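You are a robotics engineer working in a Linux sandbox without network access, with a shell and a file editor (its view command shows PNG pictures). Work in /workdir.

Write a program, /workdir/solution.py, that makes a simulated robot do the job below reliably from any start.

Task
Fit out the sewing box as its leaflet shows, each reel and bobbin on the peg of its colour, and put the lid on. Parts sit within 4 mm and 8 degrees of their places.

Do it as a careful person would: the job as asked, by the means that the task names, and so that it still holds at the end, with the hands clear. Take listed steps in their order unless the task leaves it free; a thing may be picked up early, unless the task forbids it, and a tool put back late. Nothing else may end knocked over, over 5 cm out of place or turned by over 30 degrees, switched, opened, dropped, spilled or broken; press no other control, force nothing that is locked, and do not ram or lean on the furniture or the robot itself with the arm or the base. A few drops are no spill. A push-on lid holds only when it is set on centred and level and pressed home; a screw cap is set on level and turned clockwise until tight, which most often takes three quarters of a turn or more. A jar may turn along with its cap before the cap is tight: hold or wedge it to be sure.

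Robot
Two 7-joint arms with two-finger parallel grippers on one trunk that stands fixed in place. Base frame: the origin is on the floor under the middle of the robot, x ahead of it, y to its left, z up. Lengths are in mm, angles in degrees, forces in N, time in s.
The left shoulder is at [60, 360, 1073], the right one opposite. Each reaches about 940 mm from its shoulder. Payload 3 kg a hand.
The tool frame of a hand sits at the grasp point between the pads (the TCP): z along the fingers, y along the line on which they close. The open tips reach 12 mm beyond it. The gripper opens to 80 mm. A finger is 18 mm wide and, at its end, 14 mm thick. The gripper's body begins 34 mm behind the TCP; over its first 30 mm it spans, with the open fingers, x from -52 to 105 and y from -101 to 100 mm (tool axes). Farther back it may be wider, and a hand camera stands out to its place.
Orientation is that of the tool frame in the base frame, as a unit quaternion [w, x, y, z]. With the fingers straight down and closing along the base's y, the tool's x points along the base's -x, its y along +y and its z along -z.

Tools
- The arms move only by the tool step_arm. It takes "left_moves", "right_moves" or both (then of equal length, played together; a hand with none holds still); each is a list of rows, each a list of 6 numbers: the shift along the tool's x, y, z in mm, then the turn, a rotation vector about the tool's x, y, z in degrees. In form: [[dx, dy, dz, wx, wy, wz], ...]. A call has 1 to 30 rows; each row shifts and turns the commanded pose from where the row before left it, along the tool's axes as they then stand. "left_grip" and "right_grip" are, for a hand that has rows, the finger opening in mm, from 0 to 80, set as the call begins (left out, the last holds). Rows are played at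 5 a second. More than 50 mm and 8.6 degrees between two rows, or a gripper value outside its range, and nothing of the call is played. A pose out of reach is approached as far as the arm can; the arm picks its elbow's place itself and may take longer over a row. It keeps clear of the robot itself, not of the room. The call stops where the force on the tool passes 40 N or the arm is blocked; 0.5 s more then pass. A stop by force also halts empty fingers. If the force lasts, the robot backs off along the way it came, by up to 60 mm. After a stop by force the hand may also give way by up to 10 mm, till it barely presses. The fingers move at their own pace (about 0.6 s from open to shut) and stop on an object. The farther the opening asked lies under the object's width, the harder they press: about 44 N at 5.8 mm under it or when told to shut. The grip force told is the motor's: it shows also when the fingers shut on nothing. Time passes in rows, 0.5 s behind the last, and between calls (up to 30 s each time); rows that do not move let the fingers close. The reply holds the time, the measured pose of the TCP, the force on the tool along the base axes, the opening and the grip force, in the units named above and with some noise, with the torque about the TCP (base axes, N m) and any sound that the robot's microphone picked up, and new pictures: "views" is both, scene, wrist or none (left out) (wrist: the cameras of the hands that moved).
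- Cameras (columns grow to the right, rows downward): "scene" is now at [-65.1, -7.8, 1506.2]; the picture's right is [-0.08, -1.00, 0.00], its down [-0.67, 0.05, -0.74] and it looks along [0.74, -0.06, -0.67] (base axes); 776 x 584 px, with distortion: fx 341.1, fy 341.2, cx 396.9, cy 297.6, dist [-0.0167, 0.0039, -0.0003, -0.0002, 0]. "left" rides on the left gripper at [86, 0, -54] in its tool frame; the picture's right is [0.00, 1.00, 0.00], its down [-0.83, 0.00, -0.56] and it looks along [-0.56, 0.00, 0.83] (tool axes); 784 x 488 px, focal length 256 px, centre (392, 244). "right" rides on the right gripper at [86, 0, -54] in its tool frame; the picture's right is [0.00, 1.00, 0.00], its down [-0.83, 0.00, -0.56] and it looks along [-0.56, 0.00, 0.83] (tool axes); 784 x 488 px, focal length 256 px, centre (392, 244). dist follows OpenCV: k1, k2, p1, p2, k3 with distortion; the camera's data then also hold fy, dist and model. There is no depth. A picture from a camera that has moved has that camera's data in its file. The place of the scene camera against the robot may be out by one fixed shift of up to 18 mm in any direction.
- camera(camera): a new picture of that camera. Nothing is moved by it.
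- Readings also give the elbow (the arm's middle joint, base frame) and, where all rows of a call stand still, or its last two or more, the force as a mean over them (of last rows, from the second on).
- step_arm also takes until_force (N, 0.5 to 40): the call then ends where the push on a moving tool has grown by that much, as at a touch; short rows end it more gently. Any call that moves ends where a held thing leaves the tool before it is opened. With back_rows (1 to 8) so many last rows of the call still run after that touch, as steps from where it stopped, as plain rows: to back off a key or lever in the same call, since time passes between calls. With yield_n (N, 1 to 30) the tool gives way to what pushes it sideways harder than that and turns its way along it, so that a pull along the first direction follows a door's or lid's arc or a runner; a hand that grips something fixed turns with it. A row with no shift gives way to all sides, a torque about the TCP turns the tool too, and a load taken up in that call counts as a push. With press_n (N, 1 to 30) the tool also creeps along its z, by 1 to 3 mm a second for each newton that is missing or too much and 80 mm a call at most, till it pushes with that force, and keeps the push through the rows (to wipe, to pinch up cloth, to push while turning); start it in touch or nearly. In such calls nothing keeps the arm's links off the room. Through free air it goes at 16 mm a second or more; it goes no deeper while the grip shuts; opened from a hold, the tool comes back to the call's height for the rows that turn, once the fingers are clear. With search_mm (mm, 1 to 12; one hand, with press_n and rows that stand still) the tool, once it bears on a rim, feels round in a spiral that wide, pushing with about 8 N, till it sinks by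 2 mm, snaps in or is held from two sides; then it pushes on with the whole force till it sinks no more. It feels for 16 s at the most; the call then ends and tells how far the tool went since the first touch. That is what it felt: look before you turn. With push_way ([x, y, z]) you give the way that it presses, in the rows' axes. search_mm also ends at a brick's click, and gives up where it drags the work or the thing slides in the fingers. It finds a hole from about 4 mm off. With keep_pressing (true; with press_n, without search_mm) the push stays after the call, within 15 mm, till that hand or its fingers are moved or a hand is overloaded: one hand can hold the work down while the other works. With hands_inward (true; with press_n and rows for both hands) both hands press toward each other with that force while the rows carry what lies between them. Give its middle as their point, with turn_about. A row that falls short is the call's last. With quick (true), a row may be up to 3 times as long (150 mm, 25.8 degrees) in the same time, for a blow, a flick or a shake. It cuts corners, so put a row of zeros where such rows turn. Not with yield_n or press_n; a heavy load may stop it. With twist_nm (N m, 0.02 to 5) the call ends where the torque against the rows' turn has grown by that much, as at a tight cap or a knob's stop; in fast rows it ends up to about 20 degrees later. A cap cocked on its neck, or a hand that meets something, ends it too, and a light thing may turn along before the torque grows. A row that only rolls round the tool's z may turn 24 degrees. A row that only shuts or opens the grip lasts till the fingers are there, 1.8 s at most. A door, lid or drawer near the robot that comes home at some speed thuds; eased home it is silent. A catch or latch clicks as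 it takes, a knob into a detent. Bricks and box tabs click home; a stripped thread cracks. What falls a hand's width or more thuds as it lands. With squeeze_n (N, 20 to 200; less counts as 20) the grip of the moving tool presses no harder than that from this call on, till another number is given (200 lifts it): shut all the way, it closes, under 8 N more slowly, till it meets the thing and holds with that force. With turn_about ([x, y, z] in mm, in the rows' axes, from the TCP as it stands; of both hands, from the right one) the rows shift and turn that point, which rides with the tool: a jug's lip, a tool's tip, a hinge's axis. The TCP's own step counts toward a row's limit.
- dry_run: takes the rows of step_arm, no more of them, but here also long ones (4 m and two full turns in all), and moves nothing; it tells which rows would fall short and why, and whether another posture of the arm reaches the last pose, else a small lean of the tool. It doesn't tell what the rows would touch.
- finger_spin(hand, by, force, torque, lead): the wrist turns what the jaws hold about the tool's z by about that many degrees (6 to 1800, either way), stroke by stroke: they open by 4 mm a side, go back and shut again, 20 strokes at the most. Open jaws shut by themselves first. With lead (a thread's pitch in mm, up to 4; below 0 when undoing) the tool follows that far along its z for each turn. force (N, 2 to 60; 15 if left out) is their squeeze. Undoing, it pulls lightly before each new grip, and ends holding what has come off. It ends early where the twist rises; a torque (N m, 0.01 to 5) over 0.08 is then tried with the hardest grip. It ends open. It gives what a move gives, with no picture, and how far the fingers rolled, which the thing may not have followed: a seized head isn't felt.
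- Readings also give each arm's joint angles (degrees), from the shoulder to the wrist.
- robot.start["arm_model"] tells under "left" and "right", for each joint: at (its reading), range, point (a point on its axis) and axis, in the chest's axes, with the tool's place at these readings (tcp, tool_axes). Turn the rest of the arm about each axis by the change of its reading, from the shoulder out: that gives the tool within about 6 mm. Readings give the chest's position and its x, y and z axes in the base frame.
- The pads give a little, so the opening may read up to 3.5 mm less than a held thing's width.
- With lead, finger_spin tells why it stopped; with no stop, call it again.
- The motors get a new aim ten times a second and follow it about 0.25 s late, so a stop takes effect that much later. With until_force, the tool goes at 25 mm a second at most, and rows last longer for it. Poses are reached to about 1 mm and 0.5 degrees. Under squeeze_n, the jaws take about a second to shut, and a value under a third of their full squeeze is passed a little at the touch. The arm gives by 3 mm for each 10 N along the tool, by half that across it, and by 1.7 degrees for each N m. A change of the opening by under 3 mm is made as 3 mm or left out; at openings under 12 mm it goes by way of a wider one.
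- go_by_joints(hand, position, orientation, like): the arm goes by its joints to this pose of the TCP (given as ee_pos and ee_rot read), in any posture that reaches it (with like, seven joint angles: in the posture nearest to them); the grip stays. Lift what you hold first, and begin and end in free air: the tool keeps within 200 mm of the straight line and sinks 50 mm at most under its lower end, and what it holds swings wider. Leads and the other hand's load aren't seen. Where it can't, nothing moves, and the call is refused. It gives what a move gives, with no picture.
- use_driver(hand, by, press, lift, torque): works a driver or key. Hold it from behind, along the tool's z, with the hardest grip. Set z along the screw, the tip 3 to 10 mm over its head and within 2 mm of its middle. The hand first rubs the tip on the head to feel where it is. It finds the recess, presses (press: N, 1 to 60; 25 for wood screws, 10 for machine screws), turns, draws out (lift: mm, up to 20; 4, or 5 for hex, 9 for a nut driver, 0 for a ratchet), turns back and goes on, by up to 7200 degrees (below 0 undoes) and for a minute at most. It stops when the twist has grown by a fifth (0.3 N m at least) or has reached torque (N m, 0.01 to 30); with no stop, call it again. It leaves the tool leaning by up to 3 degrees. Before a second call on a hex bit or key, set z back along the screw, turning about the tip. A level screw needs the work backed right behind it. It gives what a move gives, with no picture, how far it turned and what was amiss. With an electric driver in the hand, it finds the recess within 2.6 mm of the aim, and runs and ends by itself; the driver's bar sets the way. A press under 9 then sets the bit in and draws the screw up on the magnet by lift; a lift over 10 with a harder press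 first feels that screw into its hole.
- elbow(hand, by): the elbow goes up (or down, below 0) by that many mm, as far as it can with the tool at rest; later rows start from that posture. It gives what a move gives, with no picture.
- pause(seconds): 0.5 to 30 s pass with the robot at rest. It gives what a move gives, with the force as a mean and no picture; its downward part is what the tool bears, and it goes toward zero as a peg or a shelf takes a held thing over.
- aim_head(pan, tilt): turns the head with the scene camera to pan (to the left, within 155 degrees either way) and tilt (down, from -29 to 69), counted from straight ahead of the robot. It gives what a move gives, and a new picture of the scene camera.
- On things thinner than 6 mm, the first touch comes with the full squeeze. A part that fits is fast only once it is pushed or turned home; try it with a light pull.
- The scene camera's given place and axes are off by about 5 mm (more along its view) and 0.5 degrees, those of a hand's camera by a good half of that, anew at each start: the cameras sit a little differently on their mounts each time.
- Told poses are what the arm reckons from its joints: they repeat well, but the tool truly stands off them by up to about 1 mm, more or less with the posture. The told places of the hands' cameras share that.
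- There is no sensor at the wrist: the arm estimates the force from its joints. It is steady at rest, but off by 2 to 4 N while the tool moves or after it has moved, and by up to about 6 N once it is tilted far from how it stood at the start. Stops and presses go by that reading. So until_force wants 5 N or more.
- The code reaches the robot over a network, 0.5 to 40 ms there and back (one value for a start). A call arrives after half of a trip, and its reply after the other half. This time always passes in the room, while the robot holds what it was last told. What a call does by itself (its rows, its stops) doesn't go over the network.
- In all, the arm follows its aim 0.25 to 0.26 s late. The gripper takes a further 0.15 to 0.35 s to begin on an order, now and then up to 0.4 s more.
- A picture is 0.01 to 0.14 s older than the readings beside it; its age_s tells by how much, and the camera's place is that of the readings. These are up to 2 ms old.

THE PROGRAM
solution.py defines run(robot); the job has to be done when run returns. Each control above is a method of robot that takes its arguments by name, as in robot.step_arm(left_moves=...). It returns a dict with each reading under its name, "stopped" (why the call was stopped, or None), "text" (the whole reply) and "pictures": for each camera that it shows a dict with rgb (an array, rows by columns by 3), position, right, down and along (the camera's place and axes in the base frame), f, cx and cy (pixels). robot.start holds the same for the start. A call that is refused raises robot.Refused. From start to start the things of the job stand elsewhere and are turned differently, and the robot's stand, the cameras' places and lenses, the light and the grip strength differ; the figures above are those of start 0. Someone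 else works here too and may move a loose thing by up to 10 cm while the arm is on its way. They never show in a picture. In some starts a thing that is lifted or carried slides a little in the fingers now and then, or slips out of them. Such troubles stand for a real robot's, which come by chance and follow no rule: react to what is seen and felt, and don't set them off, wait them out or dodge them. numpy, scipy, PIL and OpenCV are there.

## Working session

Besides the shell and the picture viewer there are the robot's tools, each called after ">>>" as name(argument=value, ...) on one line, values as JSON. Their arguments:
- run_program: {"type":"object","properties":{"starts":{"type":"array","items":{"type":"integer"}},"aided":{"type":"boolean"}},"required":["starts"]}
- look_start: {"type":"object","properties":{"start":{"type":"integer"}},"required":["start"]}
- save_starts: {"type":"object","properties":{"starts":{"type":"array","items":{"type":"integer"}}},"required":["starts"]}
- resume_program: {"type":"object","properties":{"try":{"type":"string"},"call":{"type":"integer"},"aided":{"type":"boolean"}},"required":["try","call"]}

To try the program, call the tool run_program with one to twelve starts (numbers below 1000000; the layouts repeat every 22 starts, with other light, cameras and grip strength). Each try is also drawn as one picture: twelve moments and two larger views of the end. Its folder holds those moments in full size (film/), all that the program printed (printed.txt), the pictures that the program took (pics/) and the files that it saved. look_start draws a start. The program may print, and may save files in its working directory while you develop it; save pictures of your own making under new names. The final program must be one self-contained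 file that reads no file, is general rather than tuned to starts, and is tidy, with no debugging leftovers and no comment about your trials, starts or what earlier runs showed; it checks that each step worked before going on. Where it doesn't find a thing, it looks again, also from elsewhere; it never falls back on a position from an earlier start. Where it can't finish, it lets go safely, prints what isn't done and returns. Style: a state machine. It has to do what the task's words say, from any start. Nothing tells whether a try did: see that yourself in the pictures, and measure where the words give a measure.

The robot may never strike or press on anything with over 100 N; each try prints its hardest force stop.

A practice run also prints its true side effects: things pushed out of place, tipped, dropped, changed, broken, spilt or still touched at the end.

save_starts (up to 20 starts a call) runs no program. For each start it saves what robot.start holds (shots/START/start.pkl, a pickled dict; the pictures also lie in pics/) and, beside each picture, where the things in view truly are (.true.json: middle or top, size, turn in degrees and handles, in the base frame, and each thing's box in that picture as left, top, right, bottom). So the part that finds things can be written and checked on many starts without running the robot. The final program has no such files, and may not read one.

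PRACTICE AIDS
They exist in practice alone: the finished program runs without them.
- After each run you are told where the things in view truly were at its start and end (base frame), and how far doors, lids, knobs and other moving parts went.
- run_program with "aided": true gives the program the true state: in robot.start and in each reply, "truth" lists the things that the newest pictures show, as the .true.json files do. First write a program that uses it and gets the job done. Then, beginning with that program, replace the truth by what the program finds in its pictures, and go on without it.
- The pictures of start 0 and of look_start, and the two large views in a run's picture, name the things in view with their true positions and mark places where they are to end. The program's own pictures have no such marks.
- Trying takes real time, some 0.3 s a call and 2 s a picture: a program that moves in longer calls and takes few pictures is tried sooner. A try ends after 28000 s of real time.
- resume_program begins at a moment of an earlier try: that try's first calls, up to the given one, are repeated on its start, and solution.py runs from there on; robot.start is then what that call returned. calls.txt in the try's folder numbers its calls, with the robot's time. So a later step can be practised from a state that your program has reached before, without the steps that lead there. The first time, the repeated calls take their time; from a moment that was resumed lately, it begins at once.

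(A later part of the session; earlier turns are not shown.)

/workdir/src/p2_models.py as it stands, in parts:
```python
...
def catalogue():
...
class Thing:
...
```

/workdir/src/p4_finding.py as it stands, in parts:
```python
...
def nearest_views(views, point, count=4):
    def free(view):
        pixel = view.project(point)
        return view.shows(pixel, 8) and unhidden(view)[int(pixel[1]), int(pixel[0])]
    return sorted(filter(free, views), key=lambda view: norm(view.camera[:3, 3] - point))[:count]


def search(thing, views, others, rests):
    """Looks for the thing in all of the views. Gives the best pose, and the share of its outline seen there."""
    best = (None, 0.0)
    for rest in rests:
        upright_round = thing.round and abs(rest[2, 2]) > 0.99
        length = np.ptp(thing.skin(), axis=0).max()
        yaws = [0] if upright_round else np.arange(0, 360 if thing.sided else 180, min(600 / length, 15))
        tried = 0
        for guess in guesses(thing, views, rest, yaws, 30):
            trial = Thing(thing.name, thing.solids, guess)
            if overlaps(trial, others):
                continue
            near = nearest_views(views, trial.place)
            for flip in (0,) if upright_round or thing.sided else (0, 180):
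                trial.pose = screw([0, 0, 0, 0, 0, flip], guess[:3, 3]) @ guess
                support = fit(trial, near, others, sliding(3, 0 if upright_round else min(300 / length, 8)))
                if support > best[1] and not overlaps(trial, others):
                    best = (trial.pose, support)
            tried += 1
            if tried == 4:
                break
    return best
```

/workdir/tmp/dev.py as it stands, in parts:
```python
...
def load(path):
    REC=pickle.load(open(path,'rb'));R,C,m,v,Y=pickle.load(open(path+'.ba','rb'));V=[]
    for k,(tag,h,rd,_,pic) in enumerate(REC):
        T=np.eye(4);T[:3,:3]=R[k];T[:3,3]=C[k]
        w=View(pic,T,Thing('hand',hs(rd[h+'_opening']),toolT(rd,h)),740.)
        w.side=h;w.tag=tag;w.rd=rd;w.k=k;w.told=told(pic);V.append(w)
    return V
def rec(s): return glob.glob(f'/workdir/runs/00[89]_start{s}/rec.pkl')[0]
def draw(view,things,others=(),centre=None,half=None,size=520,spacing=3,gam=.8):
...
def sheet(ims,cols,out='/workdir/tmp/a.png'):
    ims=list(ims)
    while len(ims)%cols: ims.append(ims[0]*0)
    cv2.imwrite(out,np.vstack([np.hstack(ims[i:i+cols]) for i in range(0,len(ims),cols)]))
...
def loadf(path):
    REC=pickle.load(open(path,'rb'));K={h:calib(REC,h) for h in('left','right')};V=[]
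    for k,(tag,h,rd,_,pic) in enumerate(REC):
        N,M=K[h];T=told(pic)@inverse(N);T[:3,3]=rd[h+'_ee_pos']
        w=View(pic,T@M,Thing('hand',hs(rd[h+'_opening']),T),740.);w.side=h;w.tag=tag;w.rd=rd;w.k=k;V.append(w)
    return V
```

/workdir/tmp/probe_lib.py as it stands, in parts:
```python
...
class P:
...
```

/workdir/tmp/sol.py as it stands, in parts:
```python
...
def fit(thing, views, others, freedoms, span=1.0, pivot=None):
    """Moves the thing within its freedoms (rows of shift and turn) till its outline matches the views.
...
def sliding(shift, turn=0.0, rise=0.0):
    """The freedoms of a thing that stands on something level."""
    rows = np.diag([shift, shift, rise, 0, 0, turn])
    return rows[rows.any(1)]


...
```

```bash
cd /workdir && cat tmp/dev.py tmp/det.py tmp/detall.sh tmp/build.sh tmp/probe_lib.py
```

```text
import sys,pickle,glob,time
sys.path.insert(0,'/workdir/tmp')
from sol import *
import sol
np.set_printoptions(precision=2,suppress=True,linewidth=200)
HS={}
def hs(w):
    w=round(w*2)/2
    if w not in HS: HS[w]=hand_solids(w)
    return HS[w]
_a=np.radians(34.0)
def told(pic):
    M=np.array([pic['right'],pic['down'],pic['along']]).T;u,s,vt=np.linalg.svd(M)
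    T=np.eye(4);T[:3,:3]=u@vt;T[:3,3]=pic['position'];return T
def toolT(rd,h):
    q=rd[h+'_ee_rot'];T=np.eye(4);T[:3,:3]=Rotation.from_quat([*q[1:],q[0]]).as_matrix();T[:3,3]=rd[h+'_ee_pos'];return T
def load(path):
    REC=pickle.load(open(path,'rb'));R,C,m,v,Y=pickle.load(open(path+'.ba','rb'));V=[]
    for k,(tag,h,rd,_,pic) in enumerate(REC):
        T=np.eye(4);T[:3,:3]=R[k];T[:3,3]=C[k]
        w=View(pic,T,Thing('hand',hs(rd[h+'_opening']),toolT(rd,h)),740.)
        w.side=h;w.tag=tag;w.rd=rd;w.k=k;w.told=told(pic);V.append(w)
    return V
def rec(s): return glob.glob(f'/workdir/runs/00[89]_start{s}/rec.pkl')[0]
def draw(view,things,others=(),centre=None,half=None,size=520,spacing=3,gam=.8):
    P=[Outline(view,t,list(others)+list(things),spacing) for t in things]
    px=np.vstack([o.pixels for o in P])
    if centre is None:
        lo,hi=px.min(0),px.max(0);c=(lo+hi)/2;half=half or (hi-lo).max()/2+8
    else: c=view.project(np.array(centre,float))
    S=size/(2*half);g=np.mgrid[:size,:size][::-1].transpose(1,2,0)
    uv=(c-(g-size/2)/S).astype('f4')
    im=cv2.remap(view.image,uv[...,0],uv[...,1],cv2.INTER_CUBIC)
    im=np.ascontiguousarray((255*np.clip(im/1.25,0,1)**gam).astype('u1')[...,::-1])
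    for p in px:
        q=(c-p)*S+size/2;cv2.circle(im,(int(q[0]*4),int(q[1]*4)),5,(255,255,0),-1,cv2.LINE_AA,2)
    cv2.putText(im,str(getattr(view,'k','')),(4,16),0,.55,(0,0,255),2)
    return im
def sheet(ims,cols,out='/workdir/tmp/a.png'):
    ims=list(ims)
    while len(ims)%cols: ims.append(ims[0]*0)
    cv2.imwrite(out,np.vstack([np.hstack(ims[i:i+cols]) for i in range(0,len(ims),cols)]))
def best_views(V,p,n,side=None):
    o=[]
    for v in V:
        if side and v.side!=side: continue
        px=v.project(np.array(p,float))
        if v.shows(px,30) and (px[1]<300 or abs(px[0]-392)<70): o.append((norm(v.camera[:3,3]-p),v.k))
    return [V[k] for d,k in sorted(o)[:n]]
def calib(REC,side):
    E=[r for r in REC if r[1]==side];N=inverse(toolT(E[0][2],side))@told(E[0][4]);Z=pose(z=5000)
    vs=[View(r[4],Z@N,None,740.) for r in E if r[2][side+'_opening']>79];H=Thing('hand',hand_solids(80),Z.copy())
    for v in vs: v.hand=H
    fit(H,vs,[],np.diag([3,3,3,.2,.2,.2]),1.5,Z[:3,3]+N[:3,3])
    return N,inverse(H.pose)@Z@N
def loadf(path):
    REC=pickle.load(open(path,'rb'));K={h:calib(REC,h) for h in('left','right')};V=[]
    for k,(tag,h,rd,_,pic) in enumerate(REC):
        N,M=K[h];T=told(pic)@inverse(N);T[:3,3]=rd[h+'_ee_pos']
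        w=View(pic,T@M,Thing('hand',hs(rd[h+'_opening']),T),740.);w.side=h;w.tag=tag;w.rd=rd;w.k=k;V.append(w)
    return V
from dev import *
C=catalogue();PP=pickle.load(open('tmp/poses22.pkl','rb'));OUT={}
order=['box','lid','rack','holder','long divider','first short divider','second short divider','button tin','tape measure','pincushion','needle case']+[c+' reel' for c in PEGS]+['thimble']+[c+' bobbin' for c in PEGS]
for s in map(int,sys.argv[1:]):
    t0=time.time();V=[v for v in loadf(rec(s)) if v.tag in('s0','s1','s2','s4')];K=[];o=[];sups={}
    for n in order:
        t=Thing(n,C[n])
        if n=='long divider':
            H=K[-1];H.solids=holder_solids(False);D={m:Thing(m,C[m],H.pose@pose(x,0,4)) for m,x in SLOTS.items()};K+=D.values()
        if 'div' in n:
            t=D[n];sup=fit(t,nearest_views(V,t.place),K,sliding(1,.5));p=t.pose;K.remove(t)
        else: p,sup=search(t,V,K,[pose(z=740)])
        if p is None: o.append((n,'none'));continue
        t.pose=p;K.append(t);sups[n]=sup
        if n in PP[s] and n!='holder':
            ref=[PP[s][m] for m in PP[s] if m==n or('short' in n and 'short' in m)];r=min(ref,key=lambda r:norm(r[:3,3]-t.place))
            e=norm(r[:3,3]-t.place);a=0 if t.round else wrap(yaw_of(p)-yaw_of(r))
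            if e>3 or abs(a)>2: o.append((n,round(e,1),round(a),round(sup,2)))
    print(s,round(time.time()-t0),o,'weak',{n:round(float(x),2) for n,x in sups.items() if x<.62},flush=True)
    pickle.dump({t.name:t.pose for t in K},open(f'tmp/det{s}.pkl','wb'))
export OMP_NUM_THREADS=1; (python tmp/det.py 0 1 2 3 4 5 6 7 8 9 10 > tmp/d1.log 2>&1 & python tmp/det.py 11 12 13 14 15 16 17 18 19 20 21 > tmp/d2.log 2>&1; wait); cat tmp/d1.log tmp/d2.log | sed 's/np.float64//g; s/ divider//g' | cut -c1-250
#!/bin/bash
cd /workdir; cat src/p[0-9]_*.py > tmp/sol.py
import numpy as np, json, pickle, time
from scipy.spatial.transform import Rotation as Rot
DOWN=np.array([[-1.,0,0],[0,1,0],[0,0,-1]])
def Rz(a): return Rot.from_euler('z',a,degrees=True).as_matrix()
def Ry(a): return Rot.from_euler('y',a,degrees=True).as_matrix()
def q2R(q): return Rot.from_quat([q[1],q[2],q[3],q[0]]).as_matrix()
def tool(yaw=0,tilt=0): return Rz(yaw)@Ry(-tilt)@DOWN
class P:
    def __init__(s,robot):
        s.r=robot; s.last=robot.start
        s.cmd={h:(np.array(robot.start[h+'_ee_pos'],float),q2R(robot.start[h+'_ee_rot'])) for h in('left','right')}
    def rows(s,h,p,R,step=40,ang=7):
        p0,R0=s.cmd[h]; p=np.array(p,float)
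        rv=Rot.from_matrix(R0.T@R).as_rotvec(degrees=True)
        n=int(max(1,np.ceil(np.linalg.norm(p-p0)/step),np.ceil(np.linalg.norm(rv)/ang)))
        out=[];Rc=R0
        for i in range(n):
            out.append([*map(float,Rc.T@(p-p0)/n),*map(float,rv/n)])
            Rc=Rc@Rot.from_rotvec(rv/n,degrees=True).as_matrix()
        return out
    def go(s,h,p,R,grip=None,step=40,ang=7,**kw):
        rows=s.rows(h,p,R,step,ang)
        while rows:
            a={h+'_moves':rows[:30]}; rows=rows[30:]
            if grip is not None: a[h+'_grip']=grip
            s.last=s.r.step_arm(**a,**kw)
        s.cmd[h]=(np.array(p,float),R)
        m=np.array(s.last[h+'_ee_pos'])
        if s.last['stopped'] or 'out of reach' in s.last['text']: s.cmd[h]=(m,q2R(s.last[h+'_ee_rot']));print('RESYNC')
        print(h,'go',np.round(p,1),'err',np.round(m-p,1),'rot',np.round(Rot.from_matrix(q2R(s.last[h+'_ee_rot'])@R.T).as_rotvec(degrees=True),2),s.last['stopped'],s.last[h+'_joint angles'],s.last['t'])
        return s.last
    def cam_at(s,h,c,R,**kw):
        p=np.array(c,float)-R@np.array([86,0,-54.])
        s.go(h,p,R,**kw)
        return s.r.camera(camera=h)
REC=[]
def rec(b,h,tag):
    r=b.r.camera(camera=h)
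    d={k:v for k,v in b.last.items() if k not in('pictures','text')}
    REC.append((tag,h,d,{k:v for k,v in r.items() if k!='pictures'},r['pictures'][h]))
    return r
def view(b,h,c,yaw,tilt,tag,**kw):
    R=tool(yaw,tilt); p=np.array(c,float)-R@np.array([86,0,-54.])
    b.go(h,p,R,**kw); b.last=b.r.pause(seconds=0.5); rec(b,h,tag)
def dump(): pickle.dump(REC,open('rec.pkl','wb'))
```

```bash
cd /workdir && cat solution.py; ls runs; ls runs/010_start24 2>/dev/null | head -30; ls runs/* -d | tail -3; df -h /workdir | tail -1
```

```text
import numpy as np, json, pickle, time
from scipy.spatial.transform import Rotation as Rot
DOWN=np.array([[-1.,0,0],[0,1,0],[0,0,-1]])
def Rz(a): return Rot.from_euler('z',a,degrees=True).as_matrix()
def Ry(a): return Rot.from_euler('y',a,degrees=True).as_matrix()
def q2R(q): return Rot.from_quat([q[1],q[2],q[3],q[0]]).as_matrix()
def tool(yaw=0,tilt=0): return Rz(yaw)@Ry(-tilt)@DOWN
class P:
    def __init__(s,robot):
        s.r=robot; s.last=robot.start
        s.cmd={h:(np.array(robot.start[h+'_ee_pos'],float),q2R(robot.start[h+'_ee_rot'])) for h in('left','right')}
    def rows(s,h,p,R,step=40,ang=7):
        p0,R0=s.cmd[h]; p=np.array(p,float)
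        rv=Rot.from_matrix(R0.T@R).as_rotvec(degrees=True)
        n=int(max(1,np.ceil(np.linalg.norm(p-p0)/step),np.ceil(np.linalg.norm(rv)/ang)))
        out=[];Rc=R0
        for i in range(n):
            out.append([*map(float,Rc.T@(p-p0)/n),*map(float,rv/n)])
            Rc=Rc@Rot.from_rotvec(rv/n,degrees=True).as_matrix()
        return out
    def go(s,h,p,R,grip=None,step=40,ang=7,**kw):
        rows=s.rows(h,p,R,step,ang)
        while rows:
            a={h+'_moves':rows[:30]}; rows=rows[30:]
            if grip is not None: a[h+'_grip']=grip
            s.last=s.r.step_arm(**a,**kw)
        s.cmd[h]=(np.array(p,float),R)
        m=np.array(s.last[h+'_ee_pos'])
        if s.last['stopped'] or 'out of reach' in s.last['text']: s.cmd[h]=(m,q2R(s.last[h+'_ee_rot']));print('RESYNC')
        pass
        return s.last
    def cam_at(s,h,c,R,**kw):
        p=np.array(c,float)-R@np.array([86,0,-54.])
        s.go(h,p,R,**kw)
        return s.r.camera(camera=h)
REC=[]
def rec(b,h,tag):
    r=b.r.camera(camera=h)
    d={k:v for k,v in b.last.items() if k not in('pictures','text')}
    REC.append((tag,h,d,{k:v for k,v in r.items() if k!='pictures'},r['pictures'][h]))
    return r
def view(b,h,c,yaw,tilt,tag,**kw):
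    R=tool(yaw,tilt); p=np.array(c,float)-R@np.array([86,0,-54.])
    b.go(h,p,R,**kw); b.last=b.r.pause(seconds=0.5); rec(b,h,tag)
def dump(): pickle.dump(REC,open('rec.pkl','wb'))
LOG=open('log.txt','w')
def log(*a): print(*a,file=LOG,flush=True)
def reach(p,R):
    F=np.array(p)-207*R[:,2]-[60,-360,1073];a=F@R[:,2];return np.hypot(a,np.sqrt(F@F-a*a)-88)
def near(r,name,c):
    T=[t for t in r.get('truth',[]) if t['name']==name]
    return min(T,key=lambda t:np.linalg.norm(np.array(t['centre'])-c)) if T else None
def run(robot):
    b=P(robot);h='right';rng=np.random.default_rng(0)
    b.go('left',[450,420,1050],tool())
    b.go(h,[520,-300,980],tool(),views='wrist');T=b.last['truth']
    names=('cotton reel','plastic bobbin','brass thimble','needle case')
    for t in [t for t in T if t['name'] in names]:
        c=np.array(t['centre'],float);nm=t['name']
        az=np.degrees(np.arctan2(c[1]+360,c[0]-60));z=max(754.5,t['foot_top_z'][1]-4)
        O=[(np.array(o['centre'][:2]),max(o['size'][:2])/2 if o['size'][0]<60 else 0) for o in T if o is not t]
        best=None
        for dy in(0,20,-20,40,-40,60,-60,90,-90):
            for tl in(0,10,20):
                R=tool(az+dy,tl)
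                if reach([*c[:2],z],R)>700: continue
                cl=min(np.linalg.norm(c[:2]+s*R[:2,1]*k-o)-r for o,r in O for s in(1,-1) for k in(25,40))
                sc=min(cl,25)-abs(dy)*.01-tl*.05
                if best is None or sc>best[0]: best=(sc,R)
        if best is None or best[0]<12: continue
        R=best[1];w=t['size'][0]
        r=b.go(h,[*c[:2],860],R,grip=w+14,views='wrist')
        u=near(r,nm,c)
        if u is None or np.linalg.norm(np.array(u['centre'])-c)>2:
            log('MOVED',nm,c,u,r['t']);continue
        r=b.go(h,[*c[:2],z],R,step=25,views='wrist')
        u=near(r,nm,c)
        if u is None or np.linalg.norm(np.array(u['centre'])-c)>2:
            log('MOVED late',nm,c,u,r['t']);b.go(h,[*c[:2],860],R);continue
        r=robot.step_arm(right_moves=[[0]*6]*4,right_grip=0,views='wrist');out=[]
        def note(r):
            p=np.array(r['right_ee_pos']);u=near(r,nm,p)
            out.append((np.round(q2R(r['right_ee_rot']).T@(np.array(u['centre'])-p)).astype(int).tolist(),u['tilt'],r['right_opening'],r['stopped']) if u else ('unseen',r['right_opening'],r['stopped']))
            if r['stopped']: log(r['text'][:400])
        note(r)
        note(b.go(h,[*c[:2],z+90],R,step=20,views='wrist'))
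        note(b.go(h,[620,-80,z+90],R,step=30,views='wrist'))
        note(b.go(h,[*c[:2],z+90],R,step=30,views='wrist'))
        note(b.go(h,[*c[:2],z+3],R,step=20,views='wrist'))
        log(nm,r['t'],r['right_gripper_force'],*out)
        robot.step_arm(right_moves=[[0]*6]*3,right_grip=w+14)
        b.go(h,[*c[:2],860],R)
002_start1
004_start0
005_start0
006_start0
007_start0
008_start0
008_start1
008_start10
008_start2
008_start3
008_start4
008_start5
008_start6
008_start7
008_start8
008_start9
009_start11
009_start12
009_start13
009_start14
009_start15
009_start16
009_start17
009_start18
009_start19
009_start20
009_start21
010_start24
010_start25
010_start26
010_start27
010_start28
010_start29
010_start30
010_start31
010_start32
010_start33
010_start34
010_start35
calls.txt
film
film.png
log.txt
printed.txt
solution.py
runs/010_start33
runs/010_start34
runs/010_start35
/dev/vda        252G  2.5G   79G   4% /
```

View /workdir/start0/pics/000_scene.png

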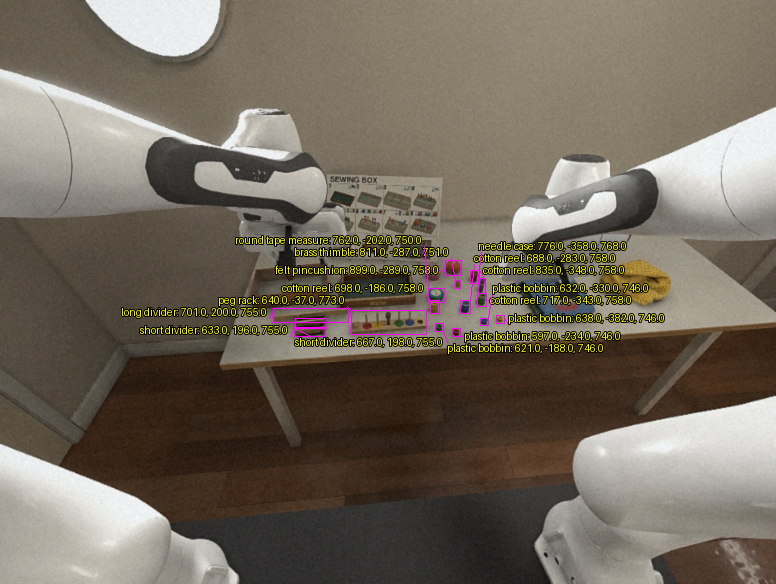

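View /workdir/tmp/leaflet.png

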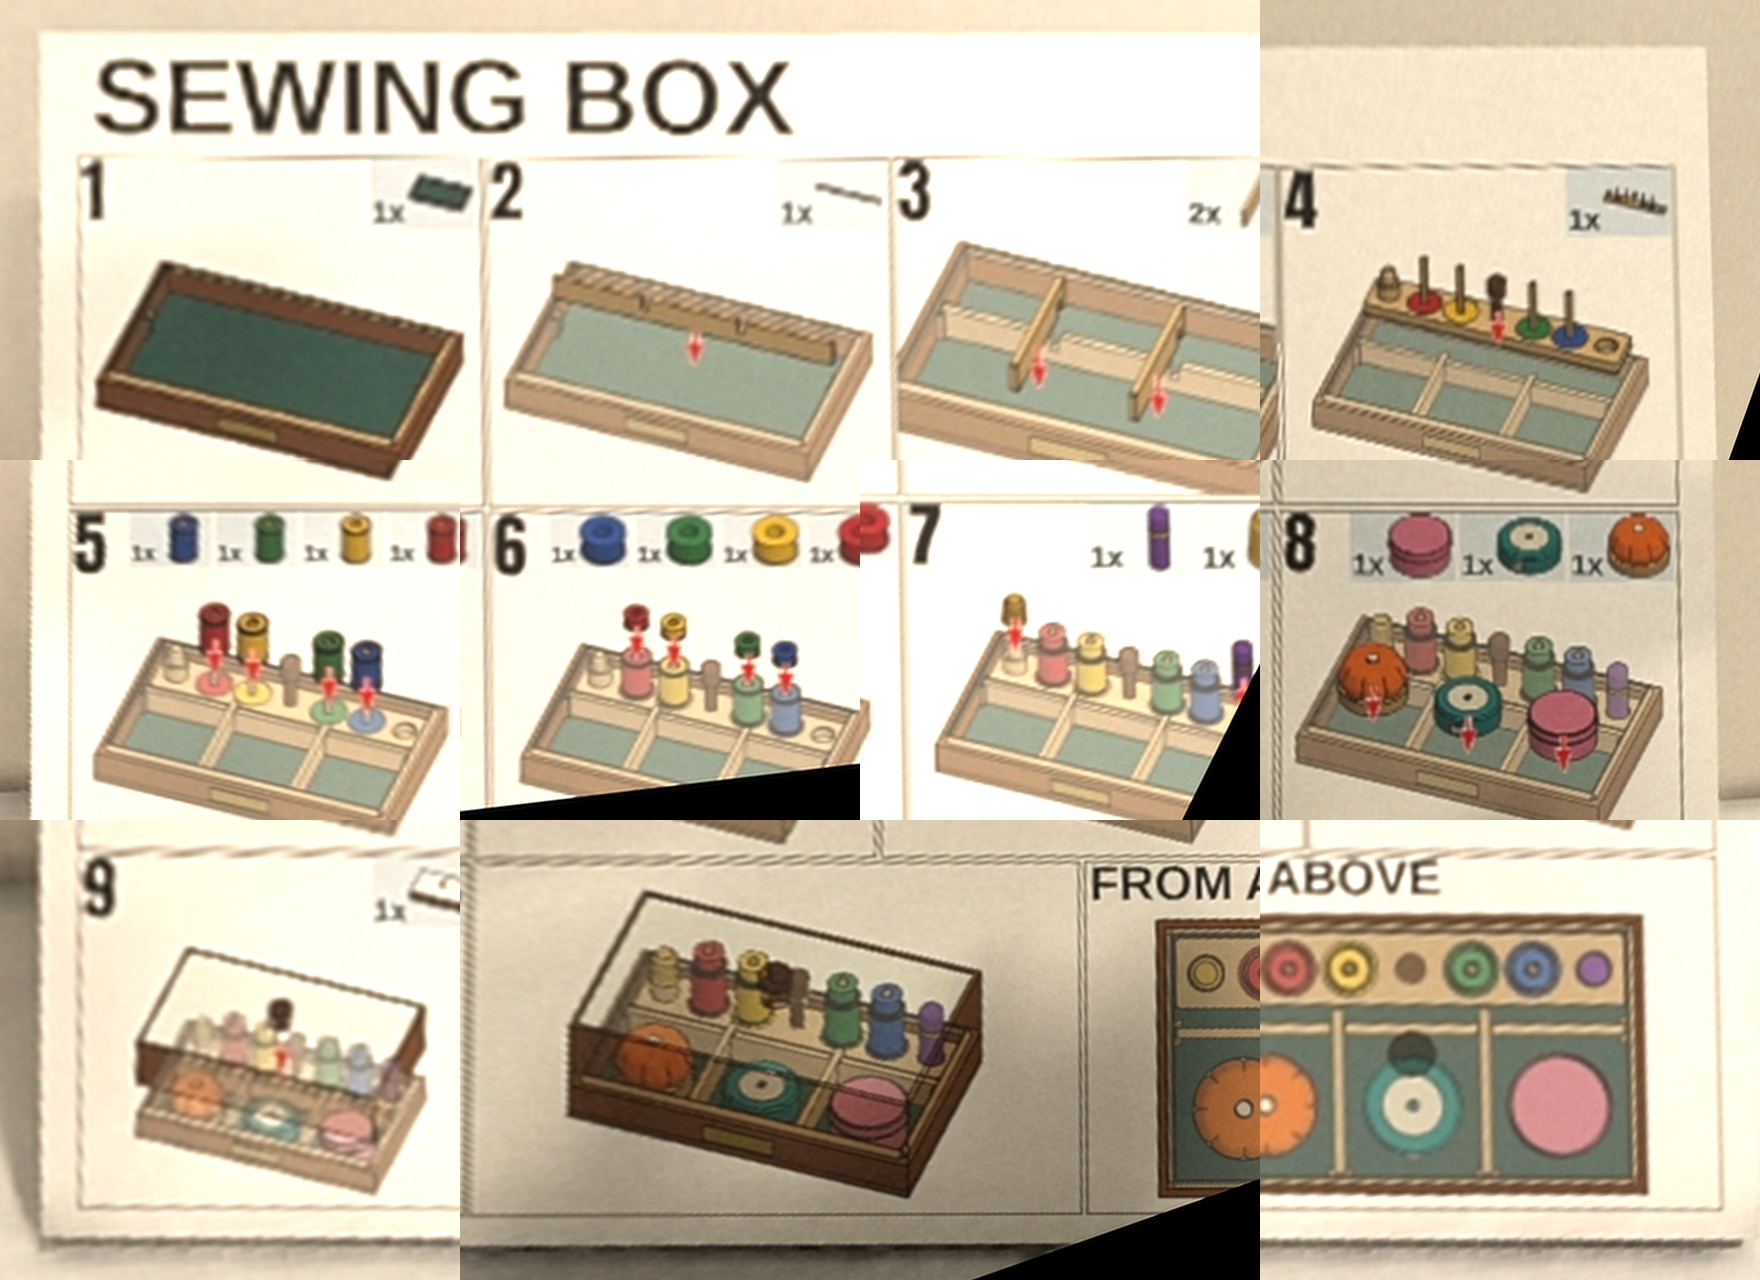

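```bash
cd /workdir && python -c "
import json
d=json.load(open('shots/0/pics/000_scene.true.json')) if True else None
print(type(d))
for t in (d if isinstance(d,list) else d['things'])[:30]: print(json.dumps(t)[:330])
" 2>&1 | head -30; cat tmp/leaf.py; ls shots/0 shots/0/pics
```

```text
<class 'dict'>
{"name": "long divider", "centre": [701.0, 200.0, 755.0], "size": [225.0, 5.0, 22.0], "yaw": -87.0, "tilt": 0, "foot_top_z": [744.0, 766.0], "box": [273, 308, 348, 322]}
{"name": "short divider", "centre": [633.0, 196.0, 755.0], "size": [88.0, 5.0, 22.0], "yaw": -87.0, "tilt": 0, "foot_top_z": [744.0, 766.0], "box": [294, 327, 325, 336]}
{"name": "short divider", "centre": [667.0, 198.0, 755.0], "size": [88.0, 5.0, 22.0], "yaw": -87.0, "tilt": 0, "foot_top_z": [744.0, 766.0], "box": [295, 318, 326, 328]}
{"name": "peg rack", "centre": [640.0, -37.0, 773.0], "size": [224.0, 38.0, 66.0], "yaw": -89.0, "tilt": 0, "foot_top_z": [740.0, 806.0], "box": [351, 310, 426, 334]}
{"name": "cotton reel", "centre": [835.0, -348.0, 758.0], "size": [25.0, 24.0, 36.0], "yaw": 84.0, "tilt": 0, "foot_top_z": [740.0, 776.0], "box": [470, 270, 479, 283]}
{"name": "plastic bobbin", "centre": [597.0, -234.0, 746.0], "size": [20.0, 19.0, 12.0], "yaw": 128.0, "tilt": 0, "foot_top_z": [740.0, 752.0], "box": [452, 328, 460, 336]}
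{"name": "cotton reel", "centre": [698.0, -186.0, 758.0], "size": [25.0, 24.0, 36.0], "yaw": 100.0, "tilt": 0, "foot_top_z": [740.0, 776.0], "box": [430, 300, 439, 313]}
{"name": "plastic bobbin", "centre": [638.0, -382.0, 746.0], "size": [20.0, 19.0, 12.0], "yaw": 62.0, "tilt": 0, "foot_top_z": [740.0, 752.0], "box": [496, 315, 504, 323]}
{"name": "cotton reel", "centre": [717.0, -343.0, 758.0], "size": [25.0, 24.0, 36.0], "yaw": 64.0, "tilt": 0, "foot_top_z": [740.0, 776.0], "box": [477, 293, 486, 306]}
{"name": "plastic bobbin", "centre": [621.0, -188.0, 746.0], "size": [20.0, 19.0, 12.0], "yaw": 79.0, "tilt": 0, "foot_top_z": [740.0, 752.0], "box": [435, 323, 443, 331]}
{"name": "cotton reel", "centre": [688.0, -283.0, 758.0], "size": [25.0, 24.0, 36.0], "yaw": 83.0, "tilt": 0, "foot_top_z": [740.0, 776.0], "box": [460, 300, 470, 313]}
{"name": "plastic bobbin", "centre": [632.0, -330.0, 746.0], "size": [20.0, 19.0, 12.0], "yaw": 64.0, "tilt": 0, "foot_top_z": [740.0, 752.0], "box": [480, 318, 488, 325]}
{"name": "brass thimble", "centre": [811.0, -287.0, 751.0], "size": [19.0, 18.0, 22.0], "yaw": 53.0, "tilt": 0, "foot_top_z": [740.0, 762.0], "box": [455, 280, 460, 288]}
{"name": "needle case", "centre": [776.0, -358.0, 768.0], "size": [16.0, 16.0, 56.0], "yaw": 65.0, "tilt": 0, "foot_top_z": [740.0, 796.0], "box": [478, 278, 485, 293]}
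{"name": "felt pincushion", "centre": [899.0, -289.0, 758.0], "size": [54.0, 54.0, 36.0], "yaw": -93.0, "tilt": 0, "foot_top_z": [740.0, 776.0], "box": [445, 260, 461, 275]}
{"name": "round tape measure", "centre": [762.0, -202.0, 750.0], "size": [52.0, 52.0, 20.0], "yaw": -78.0, "tilt": 0, "foot_top_z": [740.0, 760.0], "box": [428, 288, 444, 302]}
import pickle,numpy as np,cv2
REC=pickle.load(open('runs/005_start0/rec.pkl','rb'))
print(REC[0][3].keys())
TL=np.array([1169.42,145.63,1006.83]);BL=np.array([1025.71,175.03,743.47]);BR=np.array([949.1,-240.25,743.64])
S=4
u,v=np.meshgrid(np.arange(-40,420*S+40)/S/420,np.arange(-40,300*S+40)/S/300)
Pw=TL+u[...,None]*(BR-BL)+v[...,None]*(BL-TL)
ims=[];W=[]
for tag,h,d,r,p in REC:
    if tag!='leaf':continue
    D=Pw-p['position'];z=D@p['along']
    x=(p['cx']+p['f']*(D@p['right'])/z).astype('f4');y=(p['cy']+p['f']*(D@p['down'])/z).astype('f4')
    im=cv2.remap(p['rgb'],x,y,cv2.INTER_LANCZOS4)
    J=np.abs(np.gradient(x,axis=1)*np.gradient(y,axis=0)-np.gradient(x,axis=0)*np.gradient(y,axis=1))
    ok=(x>2)&(x<781)&(y>2)&(y<470)&(z>0)&~((y>315)&(np.abs(x-392)>90)&(np.abs(x-392)<170+(y-315)*0.9))
    ims.append(im);W.append(J*ok)
W=np.array(W);ims=np.array(ims)
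out=np.zeros_like(ims[0])
ys=[0,460,820,1280];xs=[0,460,860,1260,1760]
for i in range(3):
  for j in range(4):
    sl=(slice(ys[i],ys[i+1]),slice(xs[j],xs[j+1]))
    k=np.argmax([np.percentile(w[sl],12) for w in W]);out[sl]=ims[k][sl]
out=np.clip(out*1.5,0,255).astype('u1')
cv2.imwrite('tmp/leaflet.png',out[...,::-1])
shots/0:
pics
start.pkl

shots/0/pics:
000_left.json
000_left.png
000_left.true.json
000_right.json
000_right.png
000_right.true.json
000_scene.json
000_scene.png
000_scene.true.json
```

```bash
cd /workdir && cat > tmp/leafall.py <<'E'
from dev import *
ims=[]
for s in range(22):
    REC=pickle.load(open(rec(s),'rb'))
    best=None
    for tag,h,rd,_,p in REC:
        if tag not in('s4',) : continue
        if h=='right':
            im=p['rgb']
            ims.append(im[0:130,180:604][...,::-1])
print(len(ims))
ims=[cv2.resize(i,None,fx=1.0,fy=1.0) for i in ims]
sheet([np.clip(i*(200/np.percentile(i,90)),0,255).astype('u1') for i in ims],4)
E
cd tmp && python leafall.py; python - <<'E'
import pickle
REC=pickle.load(open('/workdir/runs/008_start3/rec.pkl','rb'))
for tag,h,rd,_,p in REC: print(tag,h,[round(x) for x in p['position']],[round(x,2) for x in p['along']])
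E
```

```text
22
s0 left [558, 280, 1019] [np.float64(0.56), np.float64(0.0), np.float64(-0.83)]
s0 right [558, -280, 1019] [np.float64(0.56), np.float64(0.0), np.float64(-0.83)]
s1 left [677, 331, 978] [np.float64(0.56), np.float64(0.0), np.float64(-0.83)]
s1 right [679, -330, 979] [np.float64(0.56), np.float64(0.0), np.float64(-0.83)]
s2 left [638, 402, 979] [np.float64(0.4), np.float64(-0.4), np.float64(-0.83)]
s2 right [639, -400, 979] [np.float64(0.4), np.float64(0.39), np.float64(-0.83)]
s3 left [718, 261, 958] [np.float64(0.86), np.float64(-0.01), np.float64(-0.51)]
s3 right [719, -260, 959] [np.float64(0.86), np.float64(0.0), np.float64(-0.51)]
fing40 left [448, 422, 1059] [np.float64(0.56), np.float64(-0.01), np.float64(-0.83)]
fing40 right [449, -421, 1060] [np.float64(0.56), np.float64(0.0), np.float64(-0.83)]
s4 left [617, 92, 978] [np.float64(0.55), np.float64(-0.15), np.float64(-0.83)]
s5 left [718, 62, 938] [np.float64(0.78), np.float64(-0.21), np.float64(-0.58)]
s6 left [738, 143, 929] [np.float64(0.26), np.float64(-0.71), np.float64(-0.65)]
s7 left [677, 0, 948] [np.float64(0.76), np.float64(0.28), np.float64(-0.58)]
s4 right [619, -90, 979] [np.float64(0.54), np.float64(0.15), np.float64(-0.83)]
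s5 right [718, -61, 940] [np.float64(0.78), np.float64(0.21), np.float64(-0.59)]
s6 right [739, -141, 929] [np.float64(0.26), np.float64(0.71), np.float64(-0.65)]
s7 right [678, 0, 950] [np.float64(0.76), np.float64(-0.28), np.float64(-0.59)]
```

View /workdir/tmp/a.png

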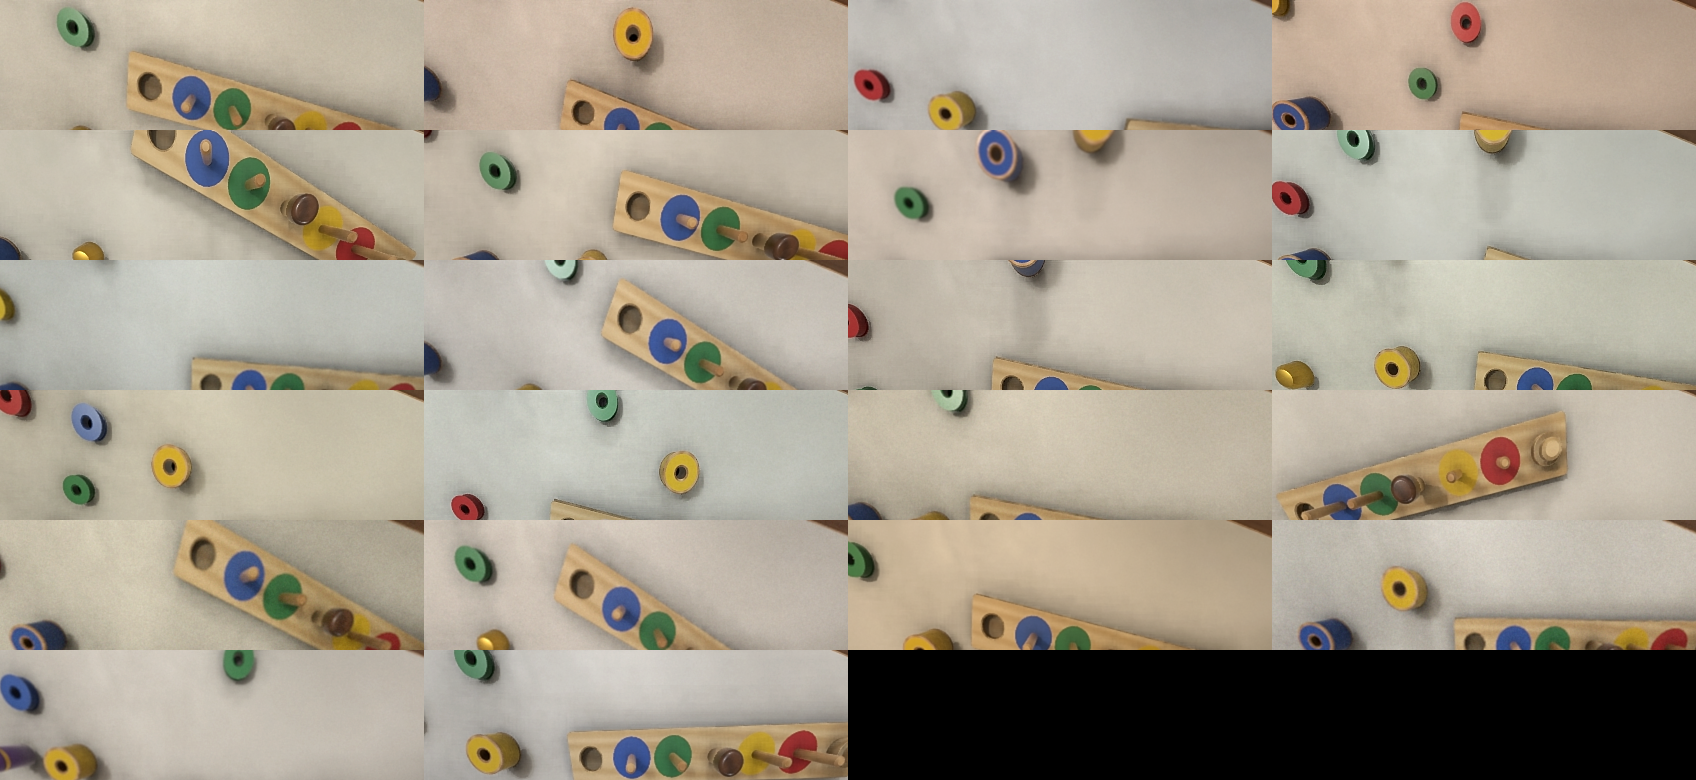

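```bash
cd /workdir && cat > tmp/leafall.py <<'E'
from dev import *
ims=[]
for s in range(22):
    REC=pickle.load(open(rec(s),'rb'))
    for tag,h,rd,_,p in REC:
        if tag=='s5' and h=='right':
            im=p['rgb'][::-1,::-1]
            ims.append(im[0:215,190:610][...,::-1])
sheet([np.clip(i*(200/np.percentile(i,90)),0,255).astype('u1') for i in ims],4)
E
cd tmp && python leafall.py
```

```text
(no output)
```

View /workdir/tmp/a.png

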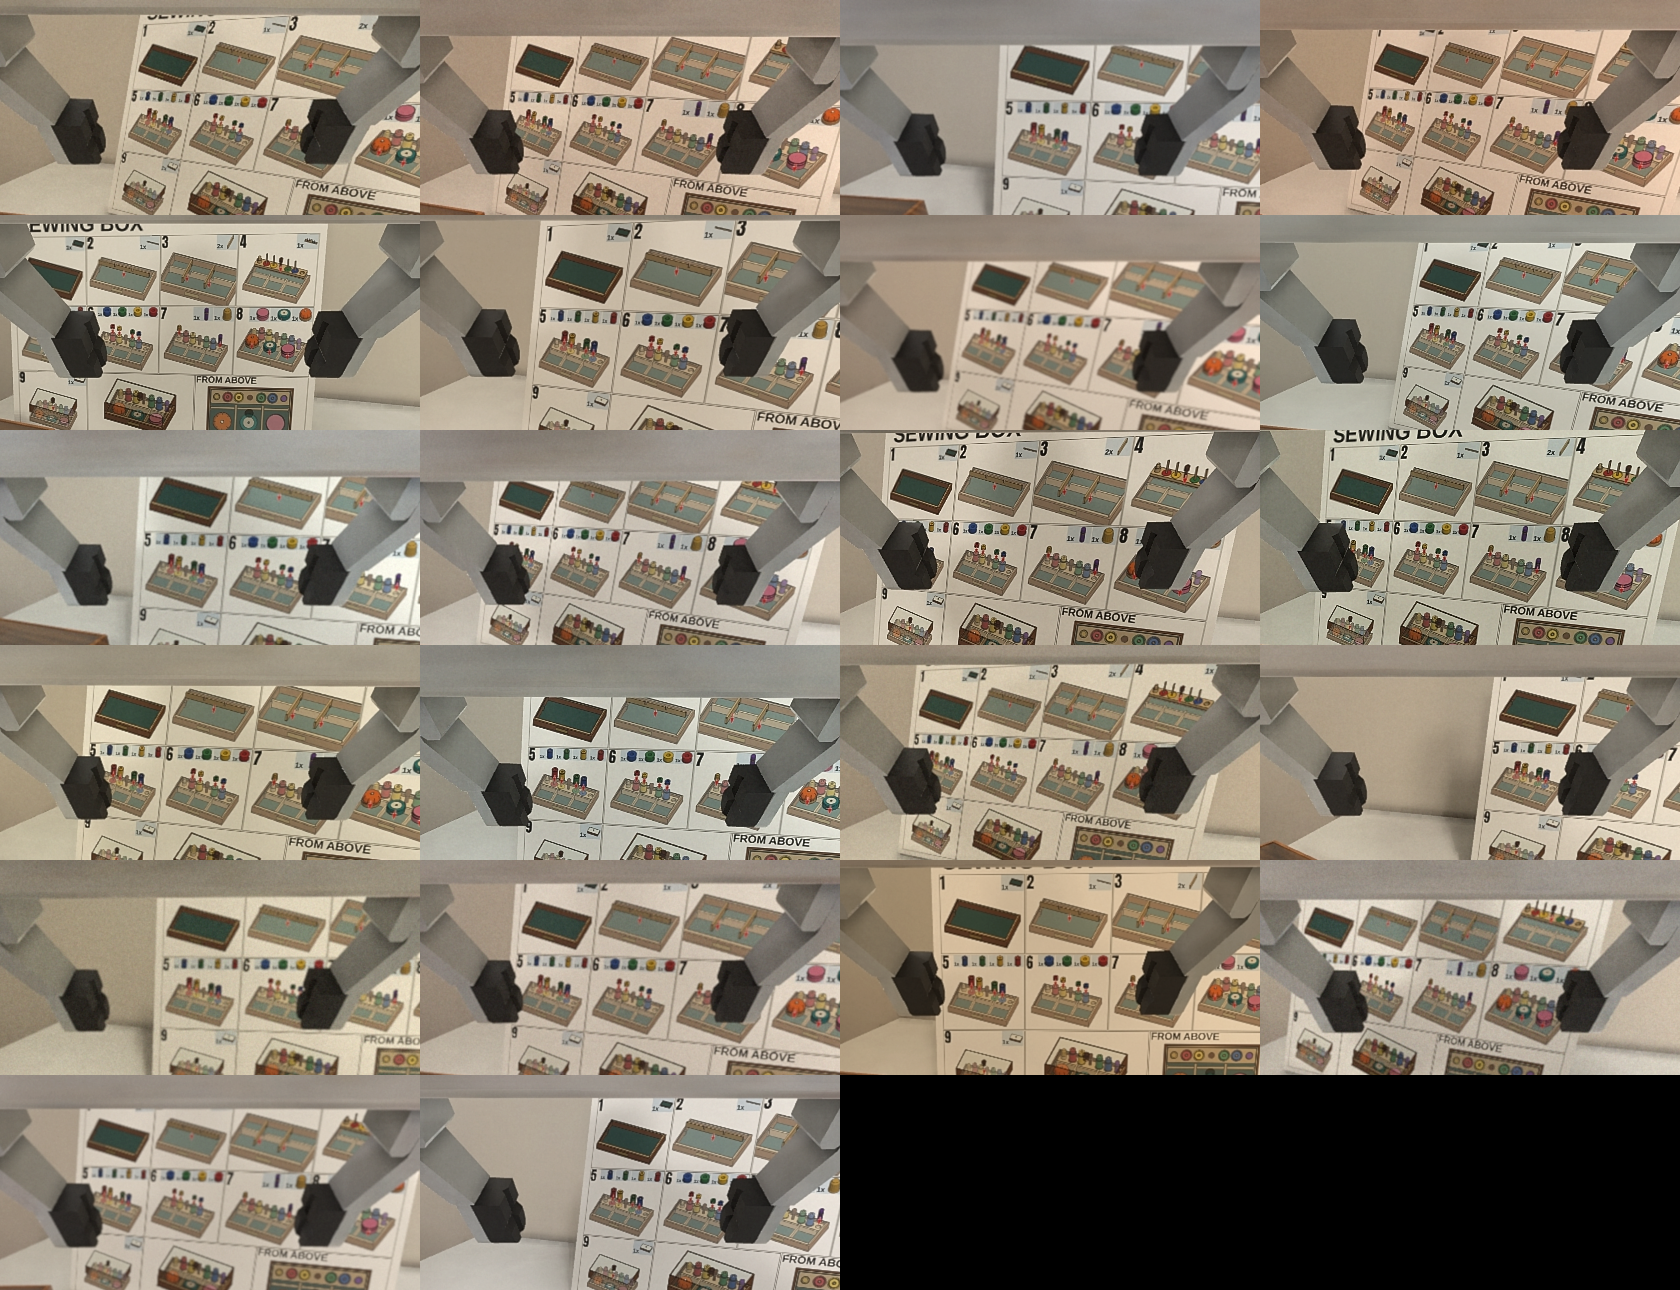

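```bash
cd /workdir && python - <<'E'
import re
p='src/p4_finding.py';s=open(p).read()
s=s.replace("""                support = fit(trial, near, others, sliding(3, 0 if upright_round else min(300 / length, 8)))
""","""                support = fit(trial, near, others, sliding(5, 0 if upright_round else min(300 / length, 8)))
""")
s=s.replace("""            if tried == 4:
                break
""","""            if tried == (3 if best[1] > 0.6 else 10):
                break
""")
open(p,'w').write(s)
E
tmp/build.sh; bash tmp/detall.sh
cat > tmp/t.py <<'E'
from dev import *
C=catalogue();ims=[]
for s in (0,3,6,9):
    V=loadf(rec(s));P=pickle.load(open(f'/workdir/tmp/det{s}.pkl','rb'))
    for n,k,half in(('tape measure',2,40),('pincushion',1,40),('first short divider',2,70)):
        t=Thing(n,C[n],P[n])
        for v in nearest_views([v for v in V if v.tag in('s0','s1','s2','s4')],t.place,k):
            ims.append(draw(v,[t],centre=t.place+[0,0,10],half=half,size=340,spacing=9))
sheet(ims,5)
E
cd tmp; python t.py
```

```text
0 13 [] weak {}
1 14 [] weak {}
2 14 [] weak {}
3 14 [] weak {}
4 13 [] weak {}
5 13 [] weak {'lid': 0.61}
6 13 [] weak {'needle case': 0.6}
7 13 [] weak {}
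8 13 [] weak {}
9 13 [] weak {'needle case': 0.58}
10 13 [] weak {}
11 15 [] weak {'rack': 0.59}
12 14 [] weak {}
13 14 [] weak {'first short': 0.6}
14 18 [] weak {}
15 13 [] weak {}
16 12 [('green reel', (159.3), 0, (0.9))] weak {}
17 13 [] weak {}
18 13 [] weak {'needle case': 0.58}
19 13 [] weak {}
20 13 [] weak {'needle case': 0.54}
21 12 [] weak {}
```

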